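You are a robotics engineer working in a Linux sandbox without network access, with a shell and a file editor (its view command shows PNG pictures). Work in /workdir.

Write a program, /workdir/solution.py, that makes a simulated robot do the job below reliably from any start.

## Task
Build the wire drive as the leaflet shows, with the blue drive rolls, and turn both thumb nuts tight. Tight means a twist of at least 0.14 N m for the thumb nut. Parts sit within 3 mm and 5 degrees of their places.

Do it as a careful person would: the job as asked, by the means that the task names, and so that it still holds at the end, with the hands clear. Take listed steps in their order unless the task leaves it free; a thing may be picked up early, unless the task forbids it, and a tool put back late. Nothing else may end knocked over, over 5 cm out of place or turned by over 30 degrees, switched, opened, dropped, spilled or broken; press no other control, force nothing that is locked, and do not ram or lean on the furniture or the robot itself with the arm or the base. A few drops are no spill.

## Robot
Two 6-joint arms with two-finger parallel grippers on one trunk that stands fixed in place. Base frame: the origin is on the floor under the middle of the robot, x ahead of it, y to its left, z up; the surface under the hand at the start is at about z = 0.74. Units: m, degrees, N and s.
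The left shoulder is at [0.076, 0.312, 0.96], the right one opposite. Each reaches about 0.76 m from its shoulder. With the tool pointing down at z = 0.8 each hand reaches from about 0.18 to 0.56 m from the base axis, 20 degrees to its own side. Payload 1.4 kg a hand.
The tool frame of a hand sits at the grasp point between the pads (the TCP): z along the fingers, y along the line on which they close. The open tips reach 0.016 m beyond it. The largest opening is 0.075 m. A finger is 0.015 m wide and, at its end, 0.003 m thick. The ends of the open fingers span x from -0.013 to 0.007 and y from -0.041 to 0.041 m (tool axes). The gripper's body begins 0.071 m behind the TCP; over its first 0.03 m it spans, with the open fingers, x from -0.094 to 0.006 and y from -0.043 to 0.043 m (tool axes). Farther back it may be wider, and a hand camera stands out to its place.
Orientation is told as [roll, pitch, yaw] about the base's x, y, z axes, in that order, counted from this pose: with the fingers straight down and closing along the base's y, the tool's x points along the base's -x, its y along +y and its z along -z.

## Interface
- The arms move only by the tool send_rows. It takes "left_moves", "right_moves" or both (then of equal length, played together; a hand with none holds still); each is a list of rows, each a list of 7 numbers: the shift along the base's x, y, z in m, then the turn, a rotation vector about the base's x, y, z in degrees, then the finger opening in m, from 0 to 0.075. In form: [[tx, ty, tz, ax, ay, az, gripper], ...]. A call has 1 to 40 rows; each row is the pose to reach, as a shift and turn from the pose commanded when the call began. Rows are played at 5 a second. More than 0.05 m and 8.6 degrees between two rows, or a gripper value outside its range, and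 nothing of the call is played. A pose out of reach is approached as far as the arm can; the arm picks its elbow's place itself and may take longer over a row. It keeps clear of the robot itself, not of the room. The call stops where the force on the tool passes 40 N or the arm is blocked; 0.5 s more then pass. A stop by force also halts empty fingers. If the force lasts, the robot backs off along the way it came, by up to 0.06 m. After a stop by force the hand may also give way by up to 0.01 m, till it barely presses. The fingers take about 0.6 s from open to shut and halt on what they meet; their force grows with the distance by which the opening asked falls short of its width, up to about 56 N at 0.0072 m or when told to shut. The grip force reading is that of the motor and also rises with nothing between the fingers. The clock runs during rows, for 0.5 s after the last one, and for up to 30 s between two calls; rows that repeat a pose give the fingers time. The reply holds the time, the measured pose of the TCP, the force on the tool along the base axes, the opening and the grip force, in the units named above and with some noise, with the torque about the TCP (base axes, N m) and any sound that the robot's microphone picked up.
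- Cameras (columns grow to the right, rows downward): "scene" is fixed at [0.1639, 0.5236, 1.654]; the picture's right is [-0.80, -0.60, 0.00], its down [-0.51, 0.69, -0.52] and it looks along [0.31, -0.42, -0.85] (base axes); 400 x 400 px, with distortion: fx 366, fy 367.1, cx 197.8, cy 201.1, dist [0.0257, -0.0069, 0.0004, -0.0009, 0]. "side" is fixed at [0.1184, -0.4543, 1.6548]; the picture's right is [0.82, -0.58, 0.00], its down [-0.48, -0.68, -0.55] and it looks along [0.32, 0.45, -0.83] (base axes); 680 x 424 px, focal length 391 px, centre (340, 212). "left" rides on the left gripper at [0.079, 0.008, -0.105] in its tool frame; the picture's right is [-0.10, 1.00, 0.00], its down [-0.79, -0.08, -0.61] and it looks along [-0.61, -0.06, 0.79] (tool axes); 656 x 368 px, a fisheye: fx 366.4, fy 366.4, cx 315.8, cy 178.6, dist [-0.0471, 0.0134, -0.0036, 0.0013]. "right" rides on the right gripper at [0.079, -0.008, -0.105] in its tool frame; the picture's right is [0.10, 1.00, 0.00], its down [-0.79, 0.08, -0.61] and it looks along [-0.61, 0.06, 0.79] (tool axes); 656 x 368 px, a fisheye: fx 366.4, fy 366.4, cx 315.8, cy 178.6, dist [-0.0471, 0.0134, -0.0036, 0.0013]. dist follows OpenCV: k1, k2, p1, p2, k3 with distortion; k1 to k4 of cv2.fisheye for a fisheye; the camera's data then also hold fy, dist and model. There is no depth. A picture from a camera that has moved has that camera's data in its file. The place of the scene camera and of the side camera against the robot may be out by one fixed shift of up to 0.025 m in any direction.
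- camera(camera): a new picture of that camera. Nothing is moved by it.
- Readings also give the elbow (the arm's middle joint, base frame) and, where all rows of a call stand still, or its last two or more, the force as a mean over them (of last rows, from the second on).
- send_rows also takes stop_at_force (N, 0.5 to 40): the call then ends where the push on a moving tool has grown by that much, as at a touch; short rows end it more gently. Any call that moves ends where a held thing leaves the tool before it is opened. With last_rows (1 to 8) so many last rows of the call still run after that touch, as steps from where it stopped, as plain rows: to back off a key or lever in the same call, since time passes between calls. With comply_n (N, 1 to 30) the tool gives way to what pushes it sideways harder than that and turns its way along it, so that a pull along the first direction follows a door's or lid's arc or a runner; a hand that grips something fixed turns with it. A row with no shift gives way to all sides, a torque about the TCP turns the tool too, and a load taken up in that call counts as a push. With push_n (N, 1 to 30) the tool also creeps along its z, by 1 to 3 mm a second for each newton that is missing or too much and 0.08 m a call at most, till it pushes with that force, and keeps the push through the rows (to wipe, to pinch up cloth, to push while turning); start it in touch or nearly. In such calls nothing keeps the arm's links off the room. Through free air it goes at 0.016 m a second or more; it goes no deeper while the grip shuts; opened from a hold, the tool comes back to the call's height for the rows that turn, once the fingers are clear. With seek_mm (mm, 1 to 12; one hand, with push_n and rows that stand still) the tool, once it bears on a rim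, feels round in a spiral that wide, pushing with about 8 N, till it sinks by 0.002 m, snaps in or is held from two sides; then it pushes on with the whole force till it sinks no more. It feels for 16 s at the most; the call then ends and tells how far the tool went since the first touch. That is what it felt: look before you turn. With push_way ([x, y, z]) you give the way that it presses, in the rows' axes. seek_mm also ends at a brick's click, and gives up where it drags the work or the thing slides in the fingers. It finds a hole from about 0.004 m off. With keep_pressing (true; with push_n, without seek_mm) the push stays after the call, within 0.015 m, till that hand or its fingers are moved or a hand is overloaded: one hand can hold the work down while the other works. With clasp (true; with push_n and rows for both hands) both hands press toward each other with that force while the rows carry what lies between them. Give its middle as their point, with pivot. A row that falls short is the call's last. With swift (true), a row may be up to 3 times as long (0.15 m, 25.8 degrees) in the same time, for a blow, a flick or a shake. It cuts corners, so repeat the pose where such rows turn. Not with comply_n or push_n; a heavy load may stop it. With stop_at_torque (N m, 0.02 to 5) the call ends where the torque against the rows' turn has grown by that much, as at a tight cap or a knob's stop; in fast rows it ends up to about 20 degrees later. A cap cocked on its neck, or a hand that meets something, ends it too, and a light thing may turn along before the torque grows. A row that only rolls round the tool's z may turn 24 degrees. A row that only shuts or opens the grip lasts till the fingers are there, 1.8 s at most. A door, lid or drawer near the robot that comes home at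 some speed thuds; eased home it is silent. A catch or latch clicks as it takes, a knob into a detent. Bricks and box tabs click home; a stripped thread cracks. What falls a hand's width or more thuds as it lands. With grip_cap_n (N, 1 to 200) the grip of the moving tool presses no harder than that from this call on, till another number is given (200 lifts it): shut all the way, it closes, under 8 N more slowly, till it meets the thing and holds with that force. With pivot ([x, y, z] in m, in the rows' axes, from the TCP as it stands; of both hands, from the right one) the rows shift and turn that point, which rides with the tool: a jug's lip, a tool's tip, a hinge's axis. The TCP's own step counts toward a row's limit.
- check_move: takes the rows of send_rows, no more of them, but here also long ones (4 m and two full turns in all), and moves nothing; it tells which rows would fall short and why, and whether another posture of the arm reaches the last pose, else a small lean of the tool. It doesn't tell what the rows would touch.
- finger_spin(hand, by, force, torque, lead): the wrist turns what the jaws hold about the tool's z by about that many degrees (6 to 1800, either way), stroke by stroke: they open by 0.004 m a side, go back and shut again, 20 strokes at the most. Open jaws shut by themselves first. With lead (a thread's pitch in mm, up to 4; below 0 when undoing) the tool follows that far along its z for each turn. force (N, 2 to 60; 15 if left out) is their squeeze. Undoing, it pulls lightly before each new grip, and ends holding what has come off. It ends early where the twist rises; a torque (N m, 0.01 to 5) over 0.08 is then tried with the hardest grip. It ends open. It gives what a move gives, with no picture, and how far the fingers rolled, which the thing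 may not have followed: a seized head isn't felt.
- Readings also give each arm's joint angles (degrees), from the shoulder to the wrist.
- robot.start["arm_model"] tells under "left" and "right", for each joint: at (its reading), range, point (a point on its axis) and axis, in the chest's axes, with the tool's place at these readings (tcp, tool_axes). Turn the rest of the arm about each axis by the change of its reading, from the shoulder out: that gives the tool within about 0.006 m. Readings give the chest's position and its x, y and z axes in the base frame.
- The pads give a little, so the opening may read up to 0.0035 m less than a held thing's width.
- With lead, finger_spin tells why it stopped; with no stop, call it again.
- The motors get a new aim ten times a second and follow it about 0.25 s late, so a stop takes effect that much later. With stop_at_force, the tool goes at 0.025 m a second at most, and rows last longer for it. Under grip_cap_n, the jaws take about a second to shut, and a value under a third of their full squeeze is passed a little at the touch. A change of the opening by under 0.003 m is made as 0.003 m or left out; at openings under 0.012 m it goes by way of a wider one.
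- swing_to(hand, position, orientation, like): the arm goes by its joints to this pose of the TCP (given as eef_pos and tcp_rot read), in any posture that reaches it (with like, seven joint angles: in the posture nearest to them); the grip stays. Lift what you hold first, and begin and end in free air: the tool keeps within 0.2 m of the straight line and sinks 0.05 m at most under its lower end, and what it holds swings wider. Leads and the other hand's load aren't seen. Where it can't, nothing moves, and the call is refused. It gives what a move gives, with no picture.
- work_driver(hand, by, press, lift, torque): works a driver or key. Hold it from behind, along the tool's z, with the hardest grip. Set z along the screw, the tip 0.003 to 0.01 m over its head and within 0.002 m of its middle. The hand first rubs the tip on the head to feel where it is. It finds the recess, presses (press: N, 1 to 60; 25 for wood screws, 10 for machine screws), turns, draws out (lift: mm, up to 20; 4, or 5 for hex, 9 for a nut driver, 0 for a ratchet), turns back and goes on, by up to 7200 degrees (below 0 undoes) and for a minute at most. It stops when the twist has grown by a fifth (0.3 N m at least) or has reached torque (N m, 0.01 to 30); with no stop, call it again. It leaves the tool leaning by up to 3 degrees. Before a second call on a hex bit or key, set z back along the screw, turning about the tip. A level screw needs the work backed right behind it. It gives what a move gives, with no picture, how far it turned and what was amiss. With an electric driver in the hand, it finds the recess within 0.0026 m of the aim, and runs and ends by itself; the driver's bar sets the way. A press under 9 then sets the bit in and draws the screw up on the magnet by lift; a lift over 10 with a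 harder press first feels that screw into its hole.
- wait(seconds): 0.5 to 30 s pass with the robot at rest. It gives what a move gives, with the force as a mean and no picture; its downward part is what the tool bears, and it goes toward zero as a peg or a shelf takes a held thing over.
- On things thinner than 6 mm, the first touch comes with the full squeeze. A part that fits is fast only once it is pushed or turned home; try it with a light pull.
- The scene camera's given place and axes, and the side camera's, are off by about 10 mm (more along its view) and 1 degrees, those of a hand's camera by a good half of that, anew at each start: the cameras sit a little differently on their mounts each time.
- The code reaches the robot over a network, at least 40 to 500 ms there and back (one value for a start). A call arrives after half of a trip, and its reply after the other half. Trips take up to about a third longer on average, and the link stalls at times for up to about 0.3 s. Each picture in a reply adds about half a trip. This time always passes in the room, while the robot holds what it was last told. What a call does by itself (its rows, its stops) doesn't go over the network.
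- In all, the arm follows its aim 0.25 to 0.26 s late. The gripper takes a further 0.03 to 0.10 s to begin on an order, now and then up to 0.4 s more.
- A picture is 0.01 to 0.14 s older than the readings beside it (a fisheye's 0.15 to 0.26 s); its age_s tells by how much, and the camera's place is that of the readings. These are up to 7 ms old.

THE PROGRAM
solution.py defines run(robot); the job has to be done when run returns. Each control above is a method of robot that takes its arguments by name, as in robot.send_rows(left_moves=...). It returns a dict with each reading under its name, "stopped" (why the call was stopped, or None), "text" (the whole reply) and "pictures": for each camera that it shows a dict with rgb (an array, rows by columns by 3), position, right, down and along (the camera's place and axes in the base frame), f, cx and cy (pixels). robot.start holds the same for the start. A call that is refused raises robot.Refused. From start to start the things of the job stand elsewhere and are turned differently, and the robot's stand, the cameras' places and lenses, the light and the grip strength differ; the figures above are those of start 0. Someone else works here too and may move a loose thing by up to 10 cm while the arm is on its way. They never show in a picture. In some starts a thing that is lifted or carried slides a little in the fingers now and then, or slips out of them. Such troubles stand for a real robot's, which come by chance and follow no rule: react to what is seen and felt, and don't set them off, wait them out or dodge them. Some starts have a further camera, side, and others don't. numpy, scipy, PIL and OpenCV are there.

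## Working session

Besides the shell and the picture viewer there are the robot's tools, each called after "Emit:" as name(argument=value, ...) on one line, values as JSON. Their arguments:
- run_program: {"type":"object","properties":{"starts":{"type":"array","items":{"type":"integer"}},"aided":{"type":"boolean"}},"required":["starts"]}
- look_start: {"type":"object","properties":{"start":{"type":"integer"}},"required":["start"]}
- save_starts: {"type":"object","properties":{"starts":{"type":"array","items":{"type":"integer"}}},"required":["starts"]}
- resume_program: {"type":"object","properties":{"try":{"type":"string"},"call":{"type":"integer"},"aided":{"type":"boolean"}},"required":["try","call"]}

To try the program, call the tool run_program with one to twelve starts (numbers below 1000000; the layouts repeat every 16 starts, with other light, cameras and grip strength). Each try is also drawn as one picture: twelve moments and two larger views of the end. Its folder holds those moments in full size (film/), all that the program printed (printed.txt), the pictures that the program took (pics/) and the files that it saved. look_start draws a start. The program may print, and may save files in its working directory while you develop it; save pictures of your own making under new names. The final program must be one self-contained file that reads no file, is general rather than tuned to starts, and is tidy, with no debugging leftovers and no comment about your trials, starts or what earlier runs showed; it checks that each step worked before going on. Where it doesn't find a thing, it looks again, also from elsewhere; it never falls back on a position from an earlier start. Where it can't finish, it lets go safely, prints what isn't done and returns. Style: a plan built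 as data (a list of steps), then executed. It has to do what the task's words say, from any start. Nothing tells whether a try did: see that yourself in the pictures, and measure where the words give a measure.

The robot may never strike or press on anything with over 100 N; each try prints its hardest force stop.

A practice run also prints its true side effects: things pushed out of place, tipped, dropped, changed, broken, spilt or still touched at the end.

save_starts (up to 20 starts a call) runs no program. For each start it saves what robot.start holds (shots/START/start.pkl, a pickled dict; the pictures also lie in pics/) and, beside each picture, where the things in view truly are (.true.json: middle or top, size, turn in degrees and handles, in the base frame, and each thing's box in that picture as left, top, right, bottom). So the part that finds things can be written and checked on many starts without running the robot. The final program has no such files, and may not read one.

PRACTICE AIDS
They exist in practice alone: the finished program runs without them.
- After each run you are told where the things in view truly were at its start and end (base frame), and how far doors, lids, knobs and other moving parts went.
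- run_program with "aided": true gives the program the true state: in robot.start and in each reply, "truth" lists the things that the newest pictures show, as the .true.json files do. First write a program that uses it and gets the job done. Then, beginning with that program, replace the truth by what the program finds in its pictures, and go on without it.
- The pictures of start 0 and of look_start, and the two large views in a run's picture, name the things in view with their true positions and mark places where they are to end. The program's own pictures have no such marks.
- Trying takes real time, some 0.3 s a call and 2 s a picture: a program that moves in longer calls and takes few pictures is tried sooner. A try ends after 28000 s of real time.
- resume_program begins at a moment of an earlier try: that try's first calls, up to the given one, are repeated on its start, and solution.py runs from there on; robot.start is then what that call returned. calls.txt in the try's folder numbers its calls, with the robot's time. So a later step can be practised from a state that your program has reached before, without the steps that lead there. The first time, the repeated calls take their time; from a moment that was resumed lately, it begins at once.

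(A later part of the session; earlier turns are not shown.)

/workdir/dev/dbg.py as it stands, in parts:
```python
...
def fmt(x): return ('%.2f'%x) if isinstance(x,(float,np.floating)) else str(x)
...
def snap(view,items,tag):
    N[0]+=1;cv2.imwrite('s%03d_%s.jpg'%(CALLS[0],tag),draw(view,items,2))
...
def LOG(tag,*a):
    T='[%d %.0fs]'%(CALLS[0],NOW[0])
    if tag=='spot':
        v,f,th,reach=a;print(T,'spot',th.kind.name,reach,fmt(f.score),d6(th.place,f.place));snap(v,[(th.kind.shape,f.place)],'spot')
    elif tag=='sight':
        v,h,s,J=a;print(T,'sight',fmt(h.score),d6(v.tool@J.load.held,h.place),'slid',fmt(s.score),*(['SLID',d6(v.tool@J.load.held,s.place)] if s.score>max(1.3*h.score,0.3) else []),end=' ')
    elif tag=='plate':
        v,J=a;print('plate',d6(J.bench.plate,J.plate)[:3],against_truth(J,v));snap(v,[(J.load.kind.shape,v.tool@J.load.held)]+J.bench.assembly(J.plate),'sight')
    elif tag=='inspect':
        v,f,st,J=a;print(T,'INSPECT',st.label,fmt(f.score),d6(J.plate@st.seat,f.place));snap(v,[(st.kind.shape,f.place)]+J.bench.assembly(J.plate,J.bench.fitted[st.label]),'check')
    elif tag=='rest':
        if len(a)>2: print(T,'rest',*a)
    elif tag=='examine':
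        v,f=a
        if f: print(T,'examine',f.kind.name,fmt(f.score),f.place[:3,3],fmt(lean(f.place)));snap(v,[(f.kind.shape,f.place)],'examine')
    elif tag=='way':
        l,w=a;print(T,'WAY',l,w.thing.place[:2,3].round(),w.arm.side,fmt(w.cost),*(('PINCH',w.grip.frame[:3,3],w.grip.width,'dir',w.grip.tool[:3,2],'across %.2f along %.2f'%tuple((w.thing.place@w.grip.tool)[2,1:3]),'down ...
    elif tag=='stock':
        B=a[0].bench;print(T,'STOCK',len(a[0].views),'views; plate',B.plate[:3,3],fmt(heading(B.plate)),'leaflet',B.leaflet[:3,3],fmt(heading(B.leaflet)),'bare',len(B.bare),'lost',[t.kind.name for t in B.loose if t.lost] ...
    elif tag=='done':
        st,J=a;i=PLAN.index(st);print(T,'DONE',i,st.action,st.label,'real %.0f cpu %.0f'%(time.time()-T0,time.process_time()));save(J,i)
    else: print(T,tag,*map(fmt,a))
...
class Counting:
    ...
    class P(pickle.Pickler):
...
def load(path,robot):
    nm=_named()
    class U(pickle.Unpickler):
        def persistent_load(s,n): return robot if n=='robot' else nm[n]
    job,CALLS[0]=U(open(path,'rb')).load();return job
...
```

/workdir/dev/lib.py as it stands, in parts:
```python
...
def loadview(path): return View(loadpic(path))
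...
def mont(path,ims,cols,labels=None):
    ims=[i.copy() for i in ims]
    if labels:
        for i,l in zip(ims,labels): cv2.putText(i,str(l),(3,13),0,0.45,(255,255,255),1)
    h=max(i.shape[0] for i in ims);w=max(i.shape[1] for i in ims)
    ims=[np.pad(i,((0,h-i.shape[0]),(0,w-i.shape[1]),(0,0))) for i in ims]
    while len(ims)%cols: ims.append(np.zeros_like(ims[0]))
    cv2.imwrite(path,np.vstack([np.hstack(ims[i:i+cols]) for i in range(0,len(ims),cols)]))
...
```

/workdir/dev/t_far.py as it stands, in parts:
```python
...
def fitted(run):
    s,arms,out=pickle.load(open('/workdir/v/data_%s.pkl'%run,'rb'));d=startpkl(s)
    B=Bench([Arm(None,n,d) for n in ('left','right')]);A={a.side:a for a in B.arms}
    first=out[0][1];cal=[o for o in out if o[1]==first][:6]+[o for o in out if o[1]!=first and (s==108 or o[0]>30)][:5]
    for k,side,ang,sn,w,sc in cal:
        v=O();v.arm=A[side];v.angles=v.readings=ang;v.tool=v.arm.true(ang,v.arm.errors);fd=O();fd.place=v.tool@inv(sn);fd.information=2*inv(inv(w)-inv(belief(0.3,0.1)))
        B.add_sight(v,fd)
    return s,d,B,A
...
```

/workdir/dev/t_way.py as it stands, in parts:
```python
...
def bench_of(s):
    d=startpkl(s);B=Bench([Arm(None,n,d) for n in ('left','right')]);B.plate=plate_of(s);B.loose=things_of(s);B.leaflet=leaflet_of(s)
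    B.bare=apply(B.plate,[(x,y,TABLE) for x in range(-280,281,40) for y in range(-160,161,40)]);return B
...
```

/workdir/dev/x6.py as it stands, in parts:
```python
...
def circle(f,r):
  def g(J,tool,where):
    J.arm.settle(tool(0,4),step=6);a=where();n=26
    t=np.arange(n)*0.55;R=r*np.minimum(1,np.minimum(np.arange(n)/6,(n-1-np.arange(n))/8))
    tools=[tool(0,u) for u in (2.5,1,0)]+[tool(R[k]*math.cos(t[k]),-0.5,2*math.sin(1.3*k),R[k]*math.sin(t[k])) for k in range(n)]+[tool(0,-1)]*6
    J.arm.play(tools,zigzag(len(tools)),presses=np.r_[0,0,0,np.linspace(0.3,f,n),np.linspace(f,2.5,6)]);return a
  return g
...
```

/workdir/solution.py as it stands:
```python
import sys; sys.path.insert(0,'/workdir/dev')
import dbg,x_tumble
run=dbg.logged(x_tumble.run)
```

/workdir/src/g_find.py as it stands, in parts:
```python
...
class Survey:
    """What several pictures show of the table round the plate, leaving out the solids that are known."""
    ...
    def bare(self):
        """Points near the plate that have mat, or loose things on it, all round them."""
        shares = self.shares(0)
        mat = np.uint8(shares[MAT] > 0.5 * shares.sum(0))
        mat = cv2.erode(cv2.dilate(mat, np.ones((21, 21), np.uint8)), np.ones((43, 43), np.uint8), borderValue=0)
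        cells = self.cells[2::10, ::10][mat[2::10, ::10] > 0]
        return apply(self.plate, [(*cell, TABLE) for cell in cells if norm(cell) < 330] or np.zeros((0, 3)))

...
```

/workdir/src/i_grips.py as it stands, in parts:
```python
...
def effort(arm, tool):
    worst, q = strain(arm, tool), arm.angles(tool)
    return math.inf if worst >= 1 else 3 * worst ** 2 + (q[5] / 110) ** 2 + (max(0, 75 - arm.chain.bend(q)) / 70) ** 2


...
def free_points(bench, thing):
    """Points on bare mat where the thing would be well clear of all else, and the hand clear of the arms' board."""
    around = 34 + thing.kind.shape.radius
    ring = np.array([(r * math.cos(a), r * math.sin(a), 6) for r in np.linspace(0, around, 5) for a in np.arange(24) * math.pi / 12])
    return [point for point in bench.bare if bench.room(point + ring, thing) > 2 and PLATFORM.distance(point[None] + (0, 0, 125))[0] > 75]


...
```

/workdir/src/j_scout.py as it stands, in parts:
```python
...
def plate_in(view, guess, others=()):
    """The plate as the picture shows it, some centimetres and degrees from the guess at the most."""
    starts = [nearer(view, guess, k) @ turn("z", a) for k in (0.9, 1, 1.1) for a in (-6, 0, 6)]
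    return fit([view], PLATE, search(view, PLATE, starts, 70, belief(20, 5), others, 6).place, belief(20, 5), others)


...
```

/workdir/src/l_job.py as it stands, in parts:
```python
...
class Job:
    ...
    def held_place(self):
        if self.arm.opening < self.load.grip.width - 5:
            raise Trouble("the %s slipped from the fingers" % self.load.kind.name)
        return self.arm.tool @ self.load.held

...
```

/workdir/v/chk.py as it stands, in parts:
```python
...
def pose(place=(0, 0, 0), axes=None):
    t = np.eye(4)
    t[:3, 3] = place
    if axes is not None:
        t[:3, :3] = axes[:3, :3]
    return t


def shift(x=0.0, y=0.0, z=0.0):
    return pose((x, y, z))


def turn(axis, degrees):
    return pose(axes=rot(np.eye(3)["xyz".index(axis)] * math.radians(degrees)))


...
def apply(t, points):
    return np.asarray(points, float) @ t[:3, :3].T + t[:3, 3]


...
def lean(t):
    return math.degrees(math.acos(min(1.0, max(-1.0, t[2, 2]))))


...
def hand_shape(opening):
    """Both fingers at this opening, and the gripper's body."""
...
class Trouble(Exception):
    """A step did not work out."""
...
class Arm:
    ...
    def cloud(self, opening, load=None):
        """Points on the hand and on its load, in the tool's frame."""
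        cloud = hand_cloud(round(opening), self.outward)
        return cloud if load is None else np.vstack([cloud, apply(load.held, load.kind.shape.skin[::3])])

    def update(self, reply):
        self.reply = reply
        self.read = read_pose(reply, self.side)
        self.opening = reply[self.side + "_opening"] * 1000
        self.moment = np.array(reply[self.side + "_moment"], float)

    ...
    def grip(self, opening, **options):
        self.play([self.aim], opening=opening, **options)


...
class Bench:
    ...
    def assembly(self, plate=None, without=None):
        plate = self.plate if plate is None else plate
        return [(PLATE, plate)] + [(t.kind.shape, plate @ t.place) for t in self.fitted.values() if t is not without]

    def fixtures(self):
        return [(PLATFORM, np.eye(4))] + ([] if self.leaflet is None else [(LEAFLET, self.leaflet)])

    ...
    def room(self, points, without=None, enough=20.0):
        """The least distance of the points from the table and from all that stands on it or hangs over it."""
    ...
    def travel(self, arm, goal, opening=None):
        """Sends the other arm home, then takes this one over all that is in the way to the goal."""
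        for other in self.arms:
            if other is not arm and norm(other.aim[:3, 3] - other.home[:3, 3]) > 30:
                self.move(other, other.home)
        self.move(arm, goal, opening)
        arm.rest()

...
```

```bash
cd /workdir; cat dev/build.py; cat > dev/faults.py <<'E'
"""Practice only: drops parts at some start numbers so that their handling can be watched."""
from dbg import *
S=START[0];rng=np.random.default_rng(S)
CASES={260:('left tensioner','small gear'),261:('left pressure arm','left large gear'),262:('right pressure arm','left thumb nut'),263:('inlet guide','right tensioner'),
       264:('middle guide','right pressure arm'),265:('right thumb nut','left pressure arm'),266:('right blue roll','inlet guide'),267:('right large gear','middle guide'),
       268:('small gear','right pressure arm'),269:('right tensioner','left blue roll'),270:(None,'small gear','right large gear')}
def over_plate(J,goal):
    B,arm=J.bench,J.arm
    for i in range(300):
        p=B.plate@shift(*(0.6*goal[:2,3]+rng.uniform((-30,-25),(30,25))),rng.uniform(46,62))@pose(axes=goal)@turn('z',rng.uniform(-25,25));t=p@inv(arm.load.held)
        if effort(arm,t)<5 and B.room(apply(t,arm.cloud(arm.opening+16,arm.load)))>5: return t
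def over_mat(J,goal):
    B,arm,th=J.bench,J.arm,J.load.thing;here=J.held_place();mid=(here[:3,3]+B.plate[:3,3])/2
    pts=sorted(free_points(B,th),key=lambda p:norm(p-mid))[:6]
    for i in range(600):
        a=rng.uniform(0,6.3);p=pose(pts[rng.integers(len(pts))]+(0,0,rng.uniform(65,90)),rot(np.array([np.cos(a),np.sin(a),0])*np.radians(rng.uniform(35,70)))@(turn('z',rng.uniform(-40,40))@here)[:3,:3]);t=p@inv(arm.load.held)
        if effort(arm,t)<4 and t[2,2]<-0.5 and B.room(apply(t,arm.cloud(arm.opening+16,arm.load)))>15: return t
def setup():
    case=CASES.get(S,());todo={l:(over_mat if i else over_plate) for i,l in enumerate(case) if l};land0=L.Job.landings
    def landings(J,step,goal):
        f=todo.pop(step.label,None);t=f and f(J,goal)
        if t is not None:
            arm=J.arm;J.bench.travel(arm,t);print('FAULT',f.__name__,step.label,J.held_place()[:3,3],'lean %.0f'%lean(J.held_place()));arm.grip(arm.opening+16);arm.update(arm.robot.wait(seconds=1));arm.opening=0
            raise Trouble('fault')
        return land0(J,step,goal)
    L.Job.landings=landings
def run(robot):
    setup();L.run(robot)
E
python3 - <<'E'
s=open('/workdir/dev/dbg.py').read()
s=s.replace("""    elif tag=='way':""","""    elif tag=='stray': pass
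    elif tag=='strayed':
        vs,f,B=a;print(T,'STRAY',f.kind.name,fmt(f.score),f.middle,'down',-f.place[2,:3]);cs=[]
        import copy
        for v in vs: c=copy.copy(v);c.arm=None;cs.append(c)
        pickle.dump((f.kind.name,B.plate,{l:t.place for l,t in B.fitted.items()},cs),open('stray%03d.pkl'%CALLS[0],'wb'));snap(vs[0],[(f.kind.shape,f.place)]+B.assembly(),'stray')
    elif tag=='way':""")
open('/workdir/dev/dbg.py','w').write(s)
E
cd dev; cat > t_bare.py <<'E'
from t_way import *
import lib as L
L.LOG=lambda *a:None
ims=[]
for run in ('053_start240','053_start244','053_start248','052_start202','053_start243'):
    s=int(run[-3:])%16;B=bench_of(s);P=B.plate;vs=[];fix={}
    for g in sorted(glob.glob(f'/workdir/runs/{run}/pics/*t.json'))[2:20]:
        v=loadview(g[:-5]);side=g.split('_')[-1]
        if side not in fix:
            r=plate_in(v,P);fix[side]=inv(v.frame)@P@inv(r.place)@v.frame if r.score>0.3 else np.eye(4)
        v.frame=v.frame@fix[side];v.covers=[(hand_shape(75),v.frame@inv(B.arms['right' in side].mount))];vs.append(v)
    B.bare=Survey(vs,P,B.assembly()+B.fixtures()).bare()
    im=np.zeros((400,330,3),np.uint8);px=lambda p:(int(p[0]/3),int(200-p[1]/3.5))
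    for p in B.bare: cv2.circle(im,px(p),2,(120,120,120),-1)
    th=[t for t in B.loose if t.kind is TENSIONER][0];fp=free_points(B,th)
    for p in fp: cv2.circle(im,px(p),3,(0,255,0),-1)
    for t in B.loose: cv2.circle(im,px(t.middle),5,(0,0,255),1)
    cv2.circle(im,px(P[:3,3]),15,(255,0,0),1);ims.append(im);print(run,len(B.bare),len(fp),B.bare[:,0].min())
mont('../v/a.png',ims,5)
E
python3 t_bare.py
```

```text
"""python3 dev/build.py [dev|final|resume ...] writes solution.py"""
import glob,sys,re,ast
mode=sys.argv[1]
if mode=='dev':
    src="import sys; sys.path.insert(0,'/workdir/dev')\nimport dbg\nrun=dbg.logged(dbg.L.run)\n"
elif mode=='resume':
    src="import sys; sys.path.insert(0,'/workdir/dev')\nimport dbg\nrun=dbg.logged(lambda r: dbg.resume('/workdir/runs/%s/ck_%s.pkl',r,%s))\n"%tuple(sys.argv[2:5])
elif mode=='x':
    src="import sys; sys.path.insert(0,'/workdir/dev')\nimport dbg,%s\nrun=dbg.logged(%s.run)\n"%(sys.argv[2],sys.argv[2])
else:
    src=''.join(open(f).read() for f in sorted(glob.glob('/workdir/src/*.py')))
    src=''.join(l for l in src.splitlines(True) if not re.match(r'\s*LOG\(',l))
    assert 'LOG' not in src
    ast.parse(src)
open(sys.argv[2] if mode=='to' else '/workdir/solution.py','w').write(src)
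053_start240 145 35 223.0
053_start244 142 31 223.0
053_start248 98 14 179.5500258524539
052_start202 140 33 263.0
053_start243 144 35 223.0
```

View /workdir/v/a.png

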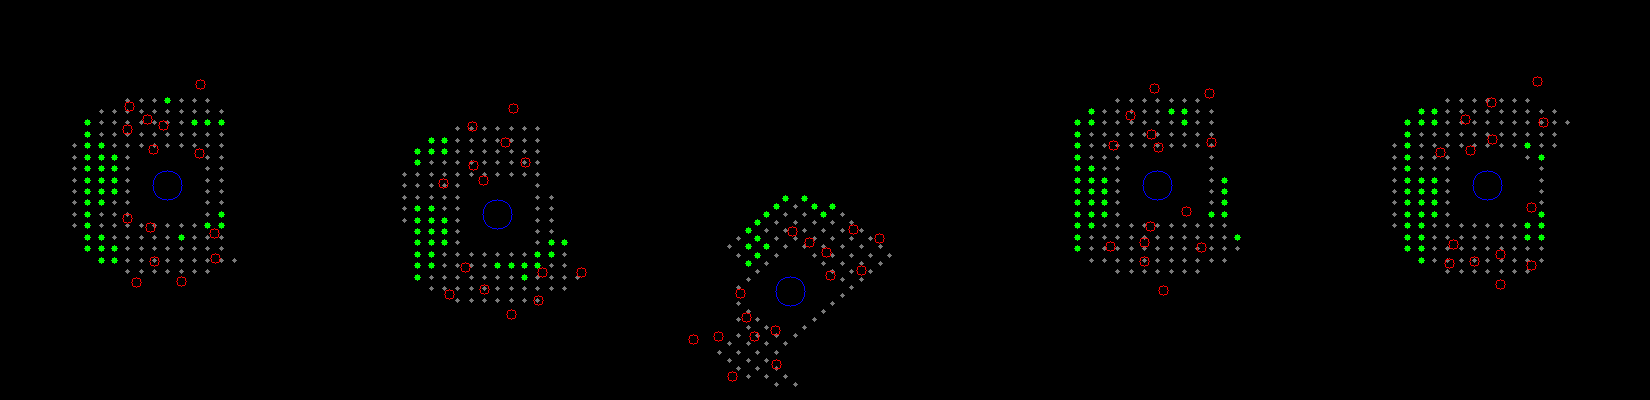

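```bash
cd /workdir; sed -i 's/for cell in cells if norm(cell) < 330\]/for cell in cells if norm(cell) < 370]/' src/g_find.py; python3 dev/build.py final; python3 dev/lint.py | grep -v "unused local"; cat > dev/x_smoke.py <<'E'
from dbg import *
import faults
def run(robot):
    faults.CASES[S]=('small gear',) if S%2==0 else (None,'small gear')
    faults.setup();del L.PLAN[1:];L.run(robot)
S=START[0]
E
python3 dev/build.py x x_smoke
```

```text
unused def run
unused global run
stored never loaded []
2389 lines; longest 150
```

Emit:
run_program(starts=[252,253])

```text
start 252: the program ran to its end; ended at 304 s after 142 calls; force stops 0; side effects: none; picture: runs/054_start252/film.png
truly, at the start (base frame, m): small gear middle [0.579, 0.155, 0.749], turned -74.0 degrees; large gear middle [0.403, 0.287, 0.75], turned -81.0 degrees; drive roll middle [0.41, -0.045, 0.746], turned -58.0 degrees; left-hand pressure arm middle [0.691, 0.259, 0.761], turned -84.0 degrees; tensioner middle [0.502, -0.091, 0.752], turned -93.0 degrees; large gear middle [0.45, 0.368, 0.75], turned -69.0 degrees; drive roll middle [0.54, -0.303, 0.746], turned -57.0 degrees; right-hand pressure arm middle [0.599, 0.256, 0.761], turned -69.0 degrees; tensioner middle [0.614, -0.121, 0.752], turned -83.0 degrees; middle wire guide middle [0.484, 0.174, 0.757], turned -119.0 degrees; inlet guide middle [0.489, 0.296, 0.757], turned -119.0 degrees; thumb nut middle [0.603, -0.255, 0.747], turned -55.0 degrees; thumb nut middle [0.516, -0.219, 0.747], turned -106.0 degrees; drive roll middle [0.463, -0.215, 0.746], turned -90.0 degrees
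truly, at the end (base frame, m): small gear middle [0.469, 0.05, 0.799], turned -120.0 degrees; large gear middle [0.403, 0.287, 0.75], turned -81.0 degrees; drive roll middle [0.41, -0.045, 0.746], turned -58.0 degrees; left-hand pressure arm middle [0.691, 0.259, 0.761], turned -84.0 degrees; tensioner middle [0.502, -0.091, 0.752], turned -93.0 degrees; large gear middle [0.45, 0.368, 0.75], turned -69.0 degrees; drive roll middle [0.54, -0.303, 0.746], turned -57.0 degrees; right-hand pressure arm middle [0.599, 0.256, 0.761], turned -69.0 degrees; tensioner middle [0.614, -0.121, 0.752], turned -83.0 degrees; middle wire guide middle [0.484, 0.174, 0.757], turned -119.0 degrees; inlet guide middle [0.489, 0.296, 0.757], turned -119.0 degrees; thumb nut middle [0.603, -0.255, 0.747], turned -55.0 degrees; thumb nut middle [0.516, -0.219, 0.747], turned -106.0 degrees; drive roll middle [0.463, -0.215, 0.746], turned -90.0 degrees

start 253: the program ran to its end; ended at 312 s after 143 calls; force stops 0; side effects: none; picture: runs/054_start253/film.png
truly, at the start (base frame, m): small gear middle [0.348, 0.1, 0.749], turned -65.0 degrees; large gear middle [0.392, 0.266, 0.75], turned -116.0 degrees; drive roll middle [0.393, -0.082, 0.746], turned -59.0 degrees; left-hand pressure arm middle [0.59, 0.384, 0.761], turned -55.0 degrees; tensioner middle [0.573, -0.065, 0.752], turned -81.0 degrees; large gear middle [0.485, 0.405, 0.75], turned -87.0 degrees; drive roll middle [0.549, -0.303, 0.746], turned -101.0 degrees; right-hand pressure arm middle [0.606, 0.237, 0.761], turned -119.0 degrees; tensioner middle [0.754, -0.217, 0.752], turned -99.0 degrees; middle wire guide middle [0.416, 0.145, 0.757], turned -77.0 degrees; inlet guide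 middle [0.478, 0.304, 0.757], turned -83.0 degrees; thumb nut middle [0.621, -0.138, 0.747], turned -77.0 degrees; thumb nut middle [0.338, -0.249, 0.747], turned -77.0 degrees; drive roll middle [0.463, -0.215, 0.746], turned -90.0 degrees; drive roll middle [0.538, -0.14, 0.746], turned -90.0 degrees
truly, at the end (base frame, m): small gear middle [0.469, 0.05, 0.799], turned -105.0 degrees; large gear middle [0.392, 0.266, 0.75], turned -116.0 degrees; drive roll middle [0.393, -0.082, 0.746], turned -59.0 degrees; left-hand pressure arm middle [0.59, 0.384, 0.761], turned -55.0 degrees; tensioner middle [0.573, -0.065, 0.752], turned -81.0 degrees; large gear middle [0.485, 0.405, 0.75], turned -87.0 degrees; drive roll middle [0.549, -0.303, 0.746], turned -101.0 degrees; right-hand pressure arm middle [0.606, 0.237, 0.761], turned -119.0 degrees; tensioner middle [0.754, -0.217, 0.752], turned -99.0 degrees; middle wire guide middle [0.416, 0.145, 0.757], turned -77.0 degrees; inlet guide middle [0.478, 0.304, 0.757], turned -83.0 degrees; thumb nut middle [0.621, -0.138, 0.747], turned -77.0 degrees; thumb nut middle [0.338, -0.249, 0.747], turned -77.0 degrees; drive roll middle [0.463, -0.215, 0.746], turned -90.0 degrees
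```

```bash
cd /workdir; for s in 252 253; do echo == $s; sed -n '/STOCK/,$p' runs/054_start$s/out.txt | grep -vE "settled|confirm|rest " | cut -c1-190; done; python3 dev/build.py x faults
```

```text
== 252
[73 139s] STOCK 18 views; plate [502.85  53.53 790.44] -89.94 leaflet [693.7  -43.55 740.47] -88.96 bare 168 lost [] res [0.74 0.62 0.4  0.17 0.08 0.12]
[73 139s] WAY small gear [579. 158.] left 1.73 tilt 16 closing 195 9.8 gap 14 
[78 164s] spot small gear 30 0.68 [-0.17  2.39 -1.3   0.78 -0.15 -0.62]
[80 170s] spot small gear 16 0.57 [-0.39 -1.8   0.52 -0.01  0.05 -0.11]
[80 170s] at grasp [-0.53 -1.66 -2.24]
[82 173s] spot small gear 16 0.55 [ 0.1   0.05  0.08 -0.01  0.05 -0.24]
[82 173s] at grasp [0.69 0.03 1.13]
[83 175s] closed 16.80 18
FAULT over_plate small gear [484.99  52.64 843.87] lean 1
fit small gear: fault
[118 237s] STRAY small gear 0.41 [531.93  53.9  798.86] down [-0.01 -0.01 -1.  ]
[118 237s] WAY small gear [532.  54.] left 2.24 tilt 36 closing 270 9.8 gap 14 
[122 257s] spot small gear 30 0.48 [ 0.86 -1.94 -0.63 -0.36 -0.15  0.45]
[124 262s] spot small gear 16 0.42 [-0.69  0.    0.28 -0.03  0.03 -0.07]
[124 262s] at grasp [-1.51  0.46 -0.83]
[125 264s] closed 16.40 18
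[129 271s] sight 0.43 [-0.01  0.34  0.18 -0.29  0.1   0.42] slid 0.43 plate [ 1.39 -0.07 -0.1 ] 
[131 274s] sight 0.44 [-0.03 -0.34 -0.22  0.13 -0.01 -0.13] slid 0.45 plate [-0.35  0.67 -0.42] 
[132 278s] felt from [-2.04  0.47 17.27]
[133 287s] felt to 0.00 14.50 [ 0.22 -0.67  9.97]
[134 287s] sight 0.41 [-0.03  0.01  0.08 -0.16 -0.03  0.4 ] slid 0.43 plate [ 0.21 -0.11 -0.67] 
[134 287s] height 10.36 [ 0.62 -0.24 10.12]
[135 291s] lower [-0.09 -1.06  0.65 -0.34  0.07  0.16]
[136 291s] sight 0.40 [ 0.03  0.01  0.04  0.04 -0.05 -0.5 ] slid 0.40 plate [ 0.31  0.36 -1.05] 
[136 291s] height 1.34 [ 0.54 -0.2   1.12]
[140 297s] INSPECT small gear 0.46 [  0.09   0.17  -0.48  -0.23  -0.12 165.83]
[140 297s] DONE 0 fit small gear real 439 cpu 50
The wire drive is built.
== 253
[78 139s] STOCK 19 views; plate [502.99  47.51 789.79] -90.34 leaflet [770.2   34.73 739.93] -86.14 bare 178 lost [] res [0.66 0.39 0.54 0.1  0.11 0.11]
[78 139s] WAY small gear [348.  96.] left 0.22 tilt 16 closing 135 9.8 gap 14 
[83 160s] spot small gear 30 0.58 [-0.03 -0.03 -1.64 -0.23 -0.22 32.37]
[85 165s] spot small gear 16 0.56 [-1.37  0.4  -0.08  0.09 -0.01  0.15]
[85 165s] at grasp [-1.27 -1.57 -1.27]
[86 167s] closed 16.60 18
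FAULT over_mat small gear [344.58 106.69 823.34] lean 46
fit small gear: fault
[100 200s] found small gear 0.60 [342.02 102.42 739.91] -1.64 0.01
[100 200s] WAY small gear [342. 102.] left 0.22 tilt 16 closing 150 9.8 gap 14 
[105 217s] spot small gear 30 0.63 [-0.09  1.04 -1.14  0.2  -0.15 27.86]
[107 222s] spot small gear 16 0.59 [-1.16  0.08 -0.02  0.09  0.02  0.47]
[107 222s] at grasp [-0.02 -1.01 -0.43]
[108 224s] closed 16.40 18
   !! 109 send_rows stopped in row 6 (left hand): the held thing left the tool; the commanded pose is now the measured one []
fit small gear: the left arm stopped short: stopped in row 6 (left hand): the held thing left the tool; the commanded pose is now the measured one
[118 246s] found small gear 0.57 [338.45 107.95 740.55] 0.27 0.29
[118 246s] WAY small gear [338. 108.] left 0.22 tilt 16 closing 150 9.8 gap 14 
[123 264s] spot small gear 30 0.62 [ 0.59  0.53 -1.51 -0.05 -0.41 29.94]
[125 269s] spot small gear 16 0.57 [-1.76  0.27 -0.15  0.08  0.02  0.41]
[125 269s] at grasp [ 0.65 -1.7  -0.88]
[126 270s] closed 16.30 18
[130 278s] sight 0.49 [-0.31  0.77 -0.1   0.32  0.22 -0.23] slid 0.54 plate [-0.69  1.46 -1.  ] 
[132 282s] sight 0.47 [ 0.03 -0.01 -0.   -0.05 -0.01  0.02] slid 0.51 plate [ 0.38  1.21 -0.48] 
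[133 286s] felt from [-3.58  0.91 16.43]
[134 294s] felt to 0.00 14.50 [-0.41 -0.13  8.61]
[135 294s] sight 0.47 [ 0.02 -0.1   0.07  0.05  0.01  0.19] slid 0.52 plate [ 0.19  0.67 -0.82] 
[135 294s] height 9.03 [ 0.1  -0.06  8.96]
[136 298s] lower [-0.51  0.48 -0.52  0.12  0.2  -0.11]
[137 298s] sight 0.44 [-0.    0.   -0.    0.02  0.01  0.14] slid 0.51 plate [ 0.52  1.04 -0.66] 
[137 298s] height -0.51 [ 0.14 -0.13 -0.62]
[141 304s] INSPECT small gear 0.53 [ -0.02  -0.03  -0.43   0.45  -0.08 -89.67]
[141 304s] DONE 0 fit small gear real 436 cpu 39
The wire drive is built.
```

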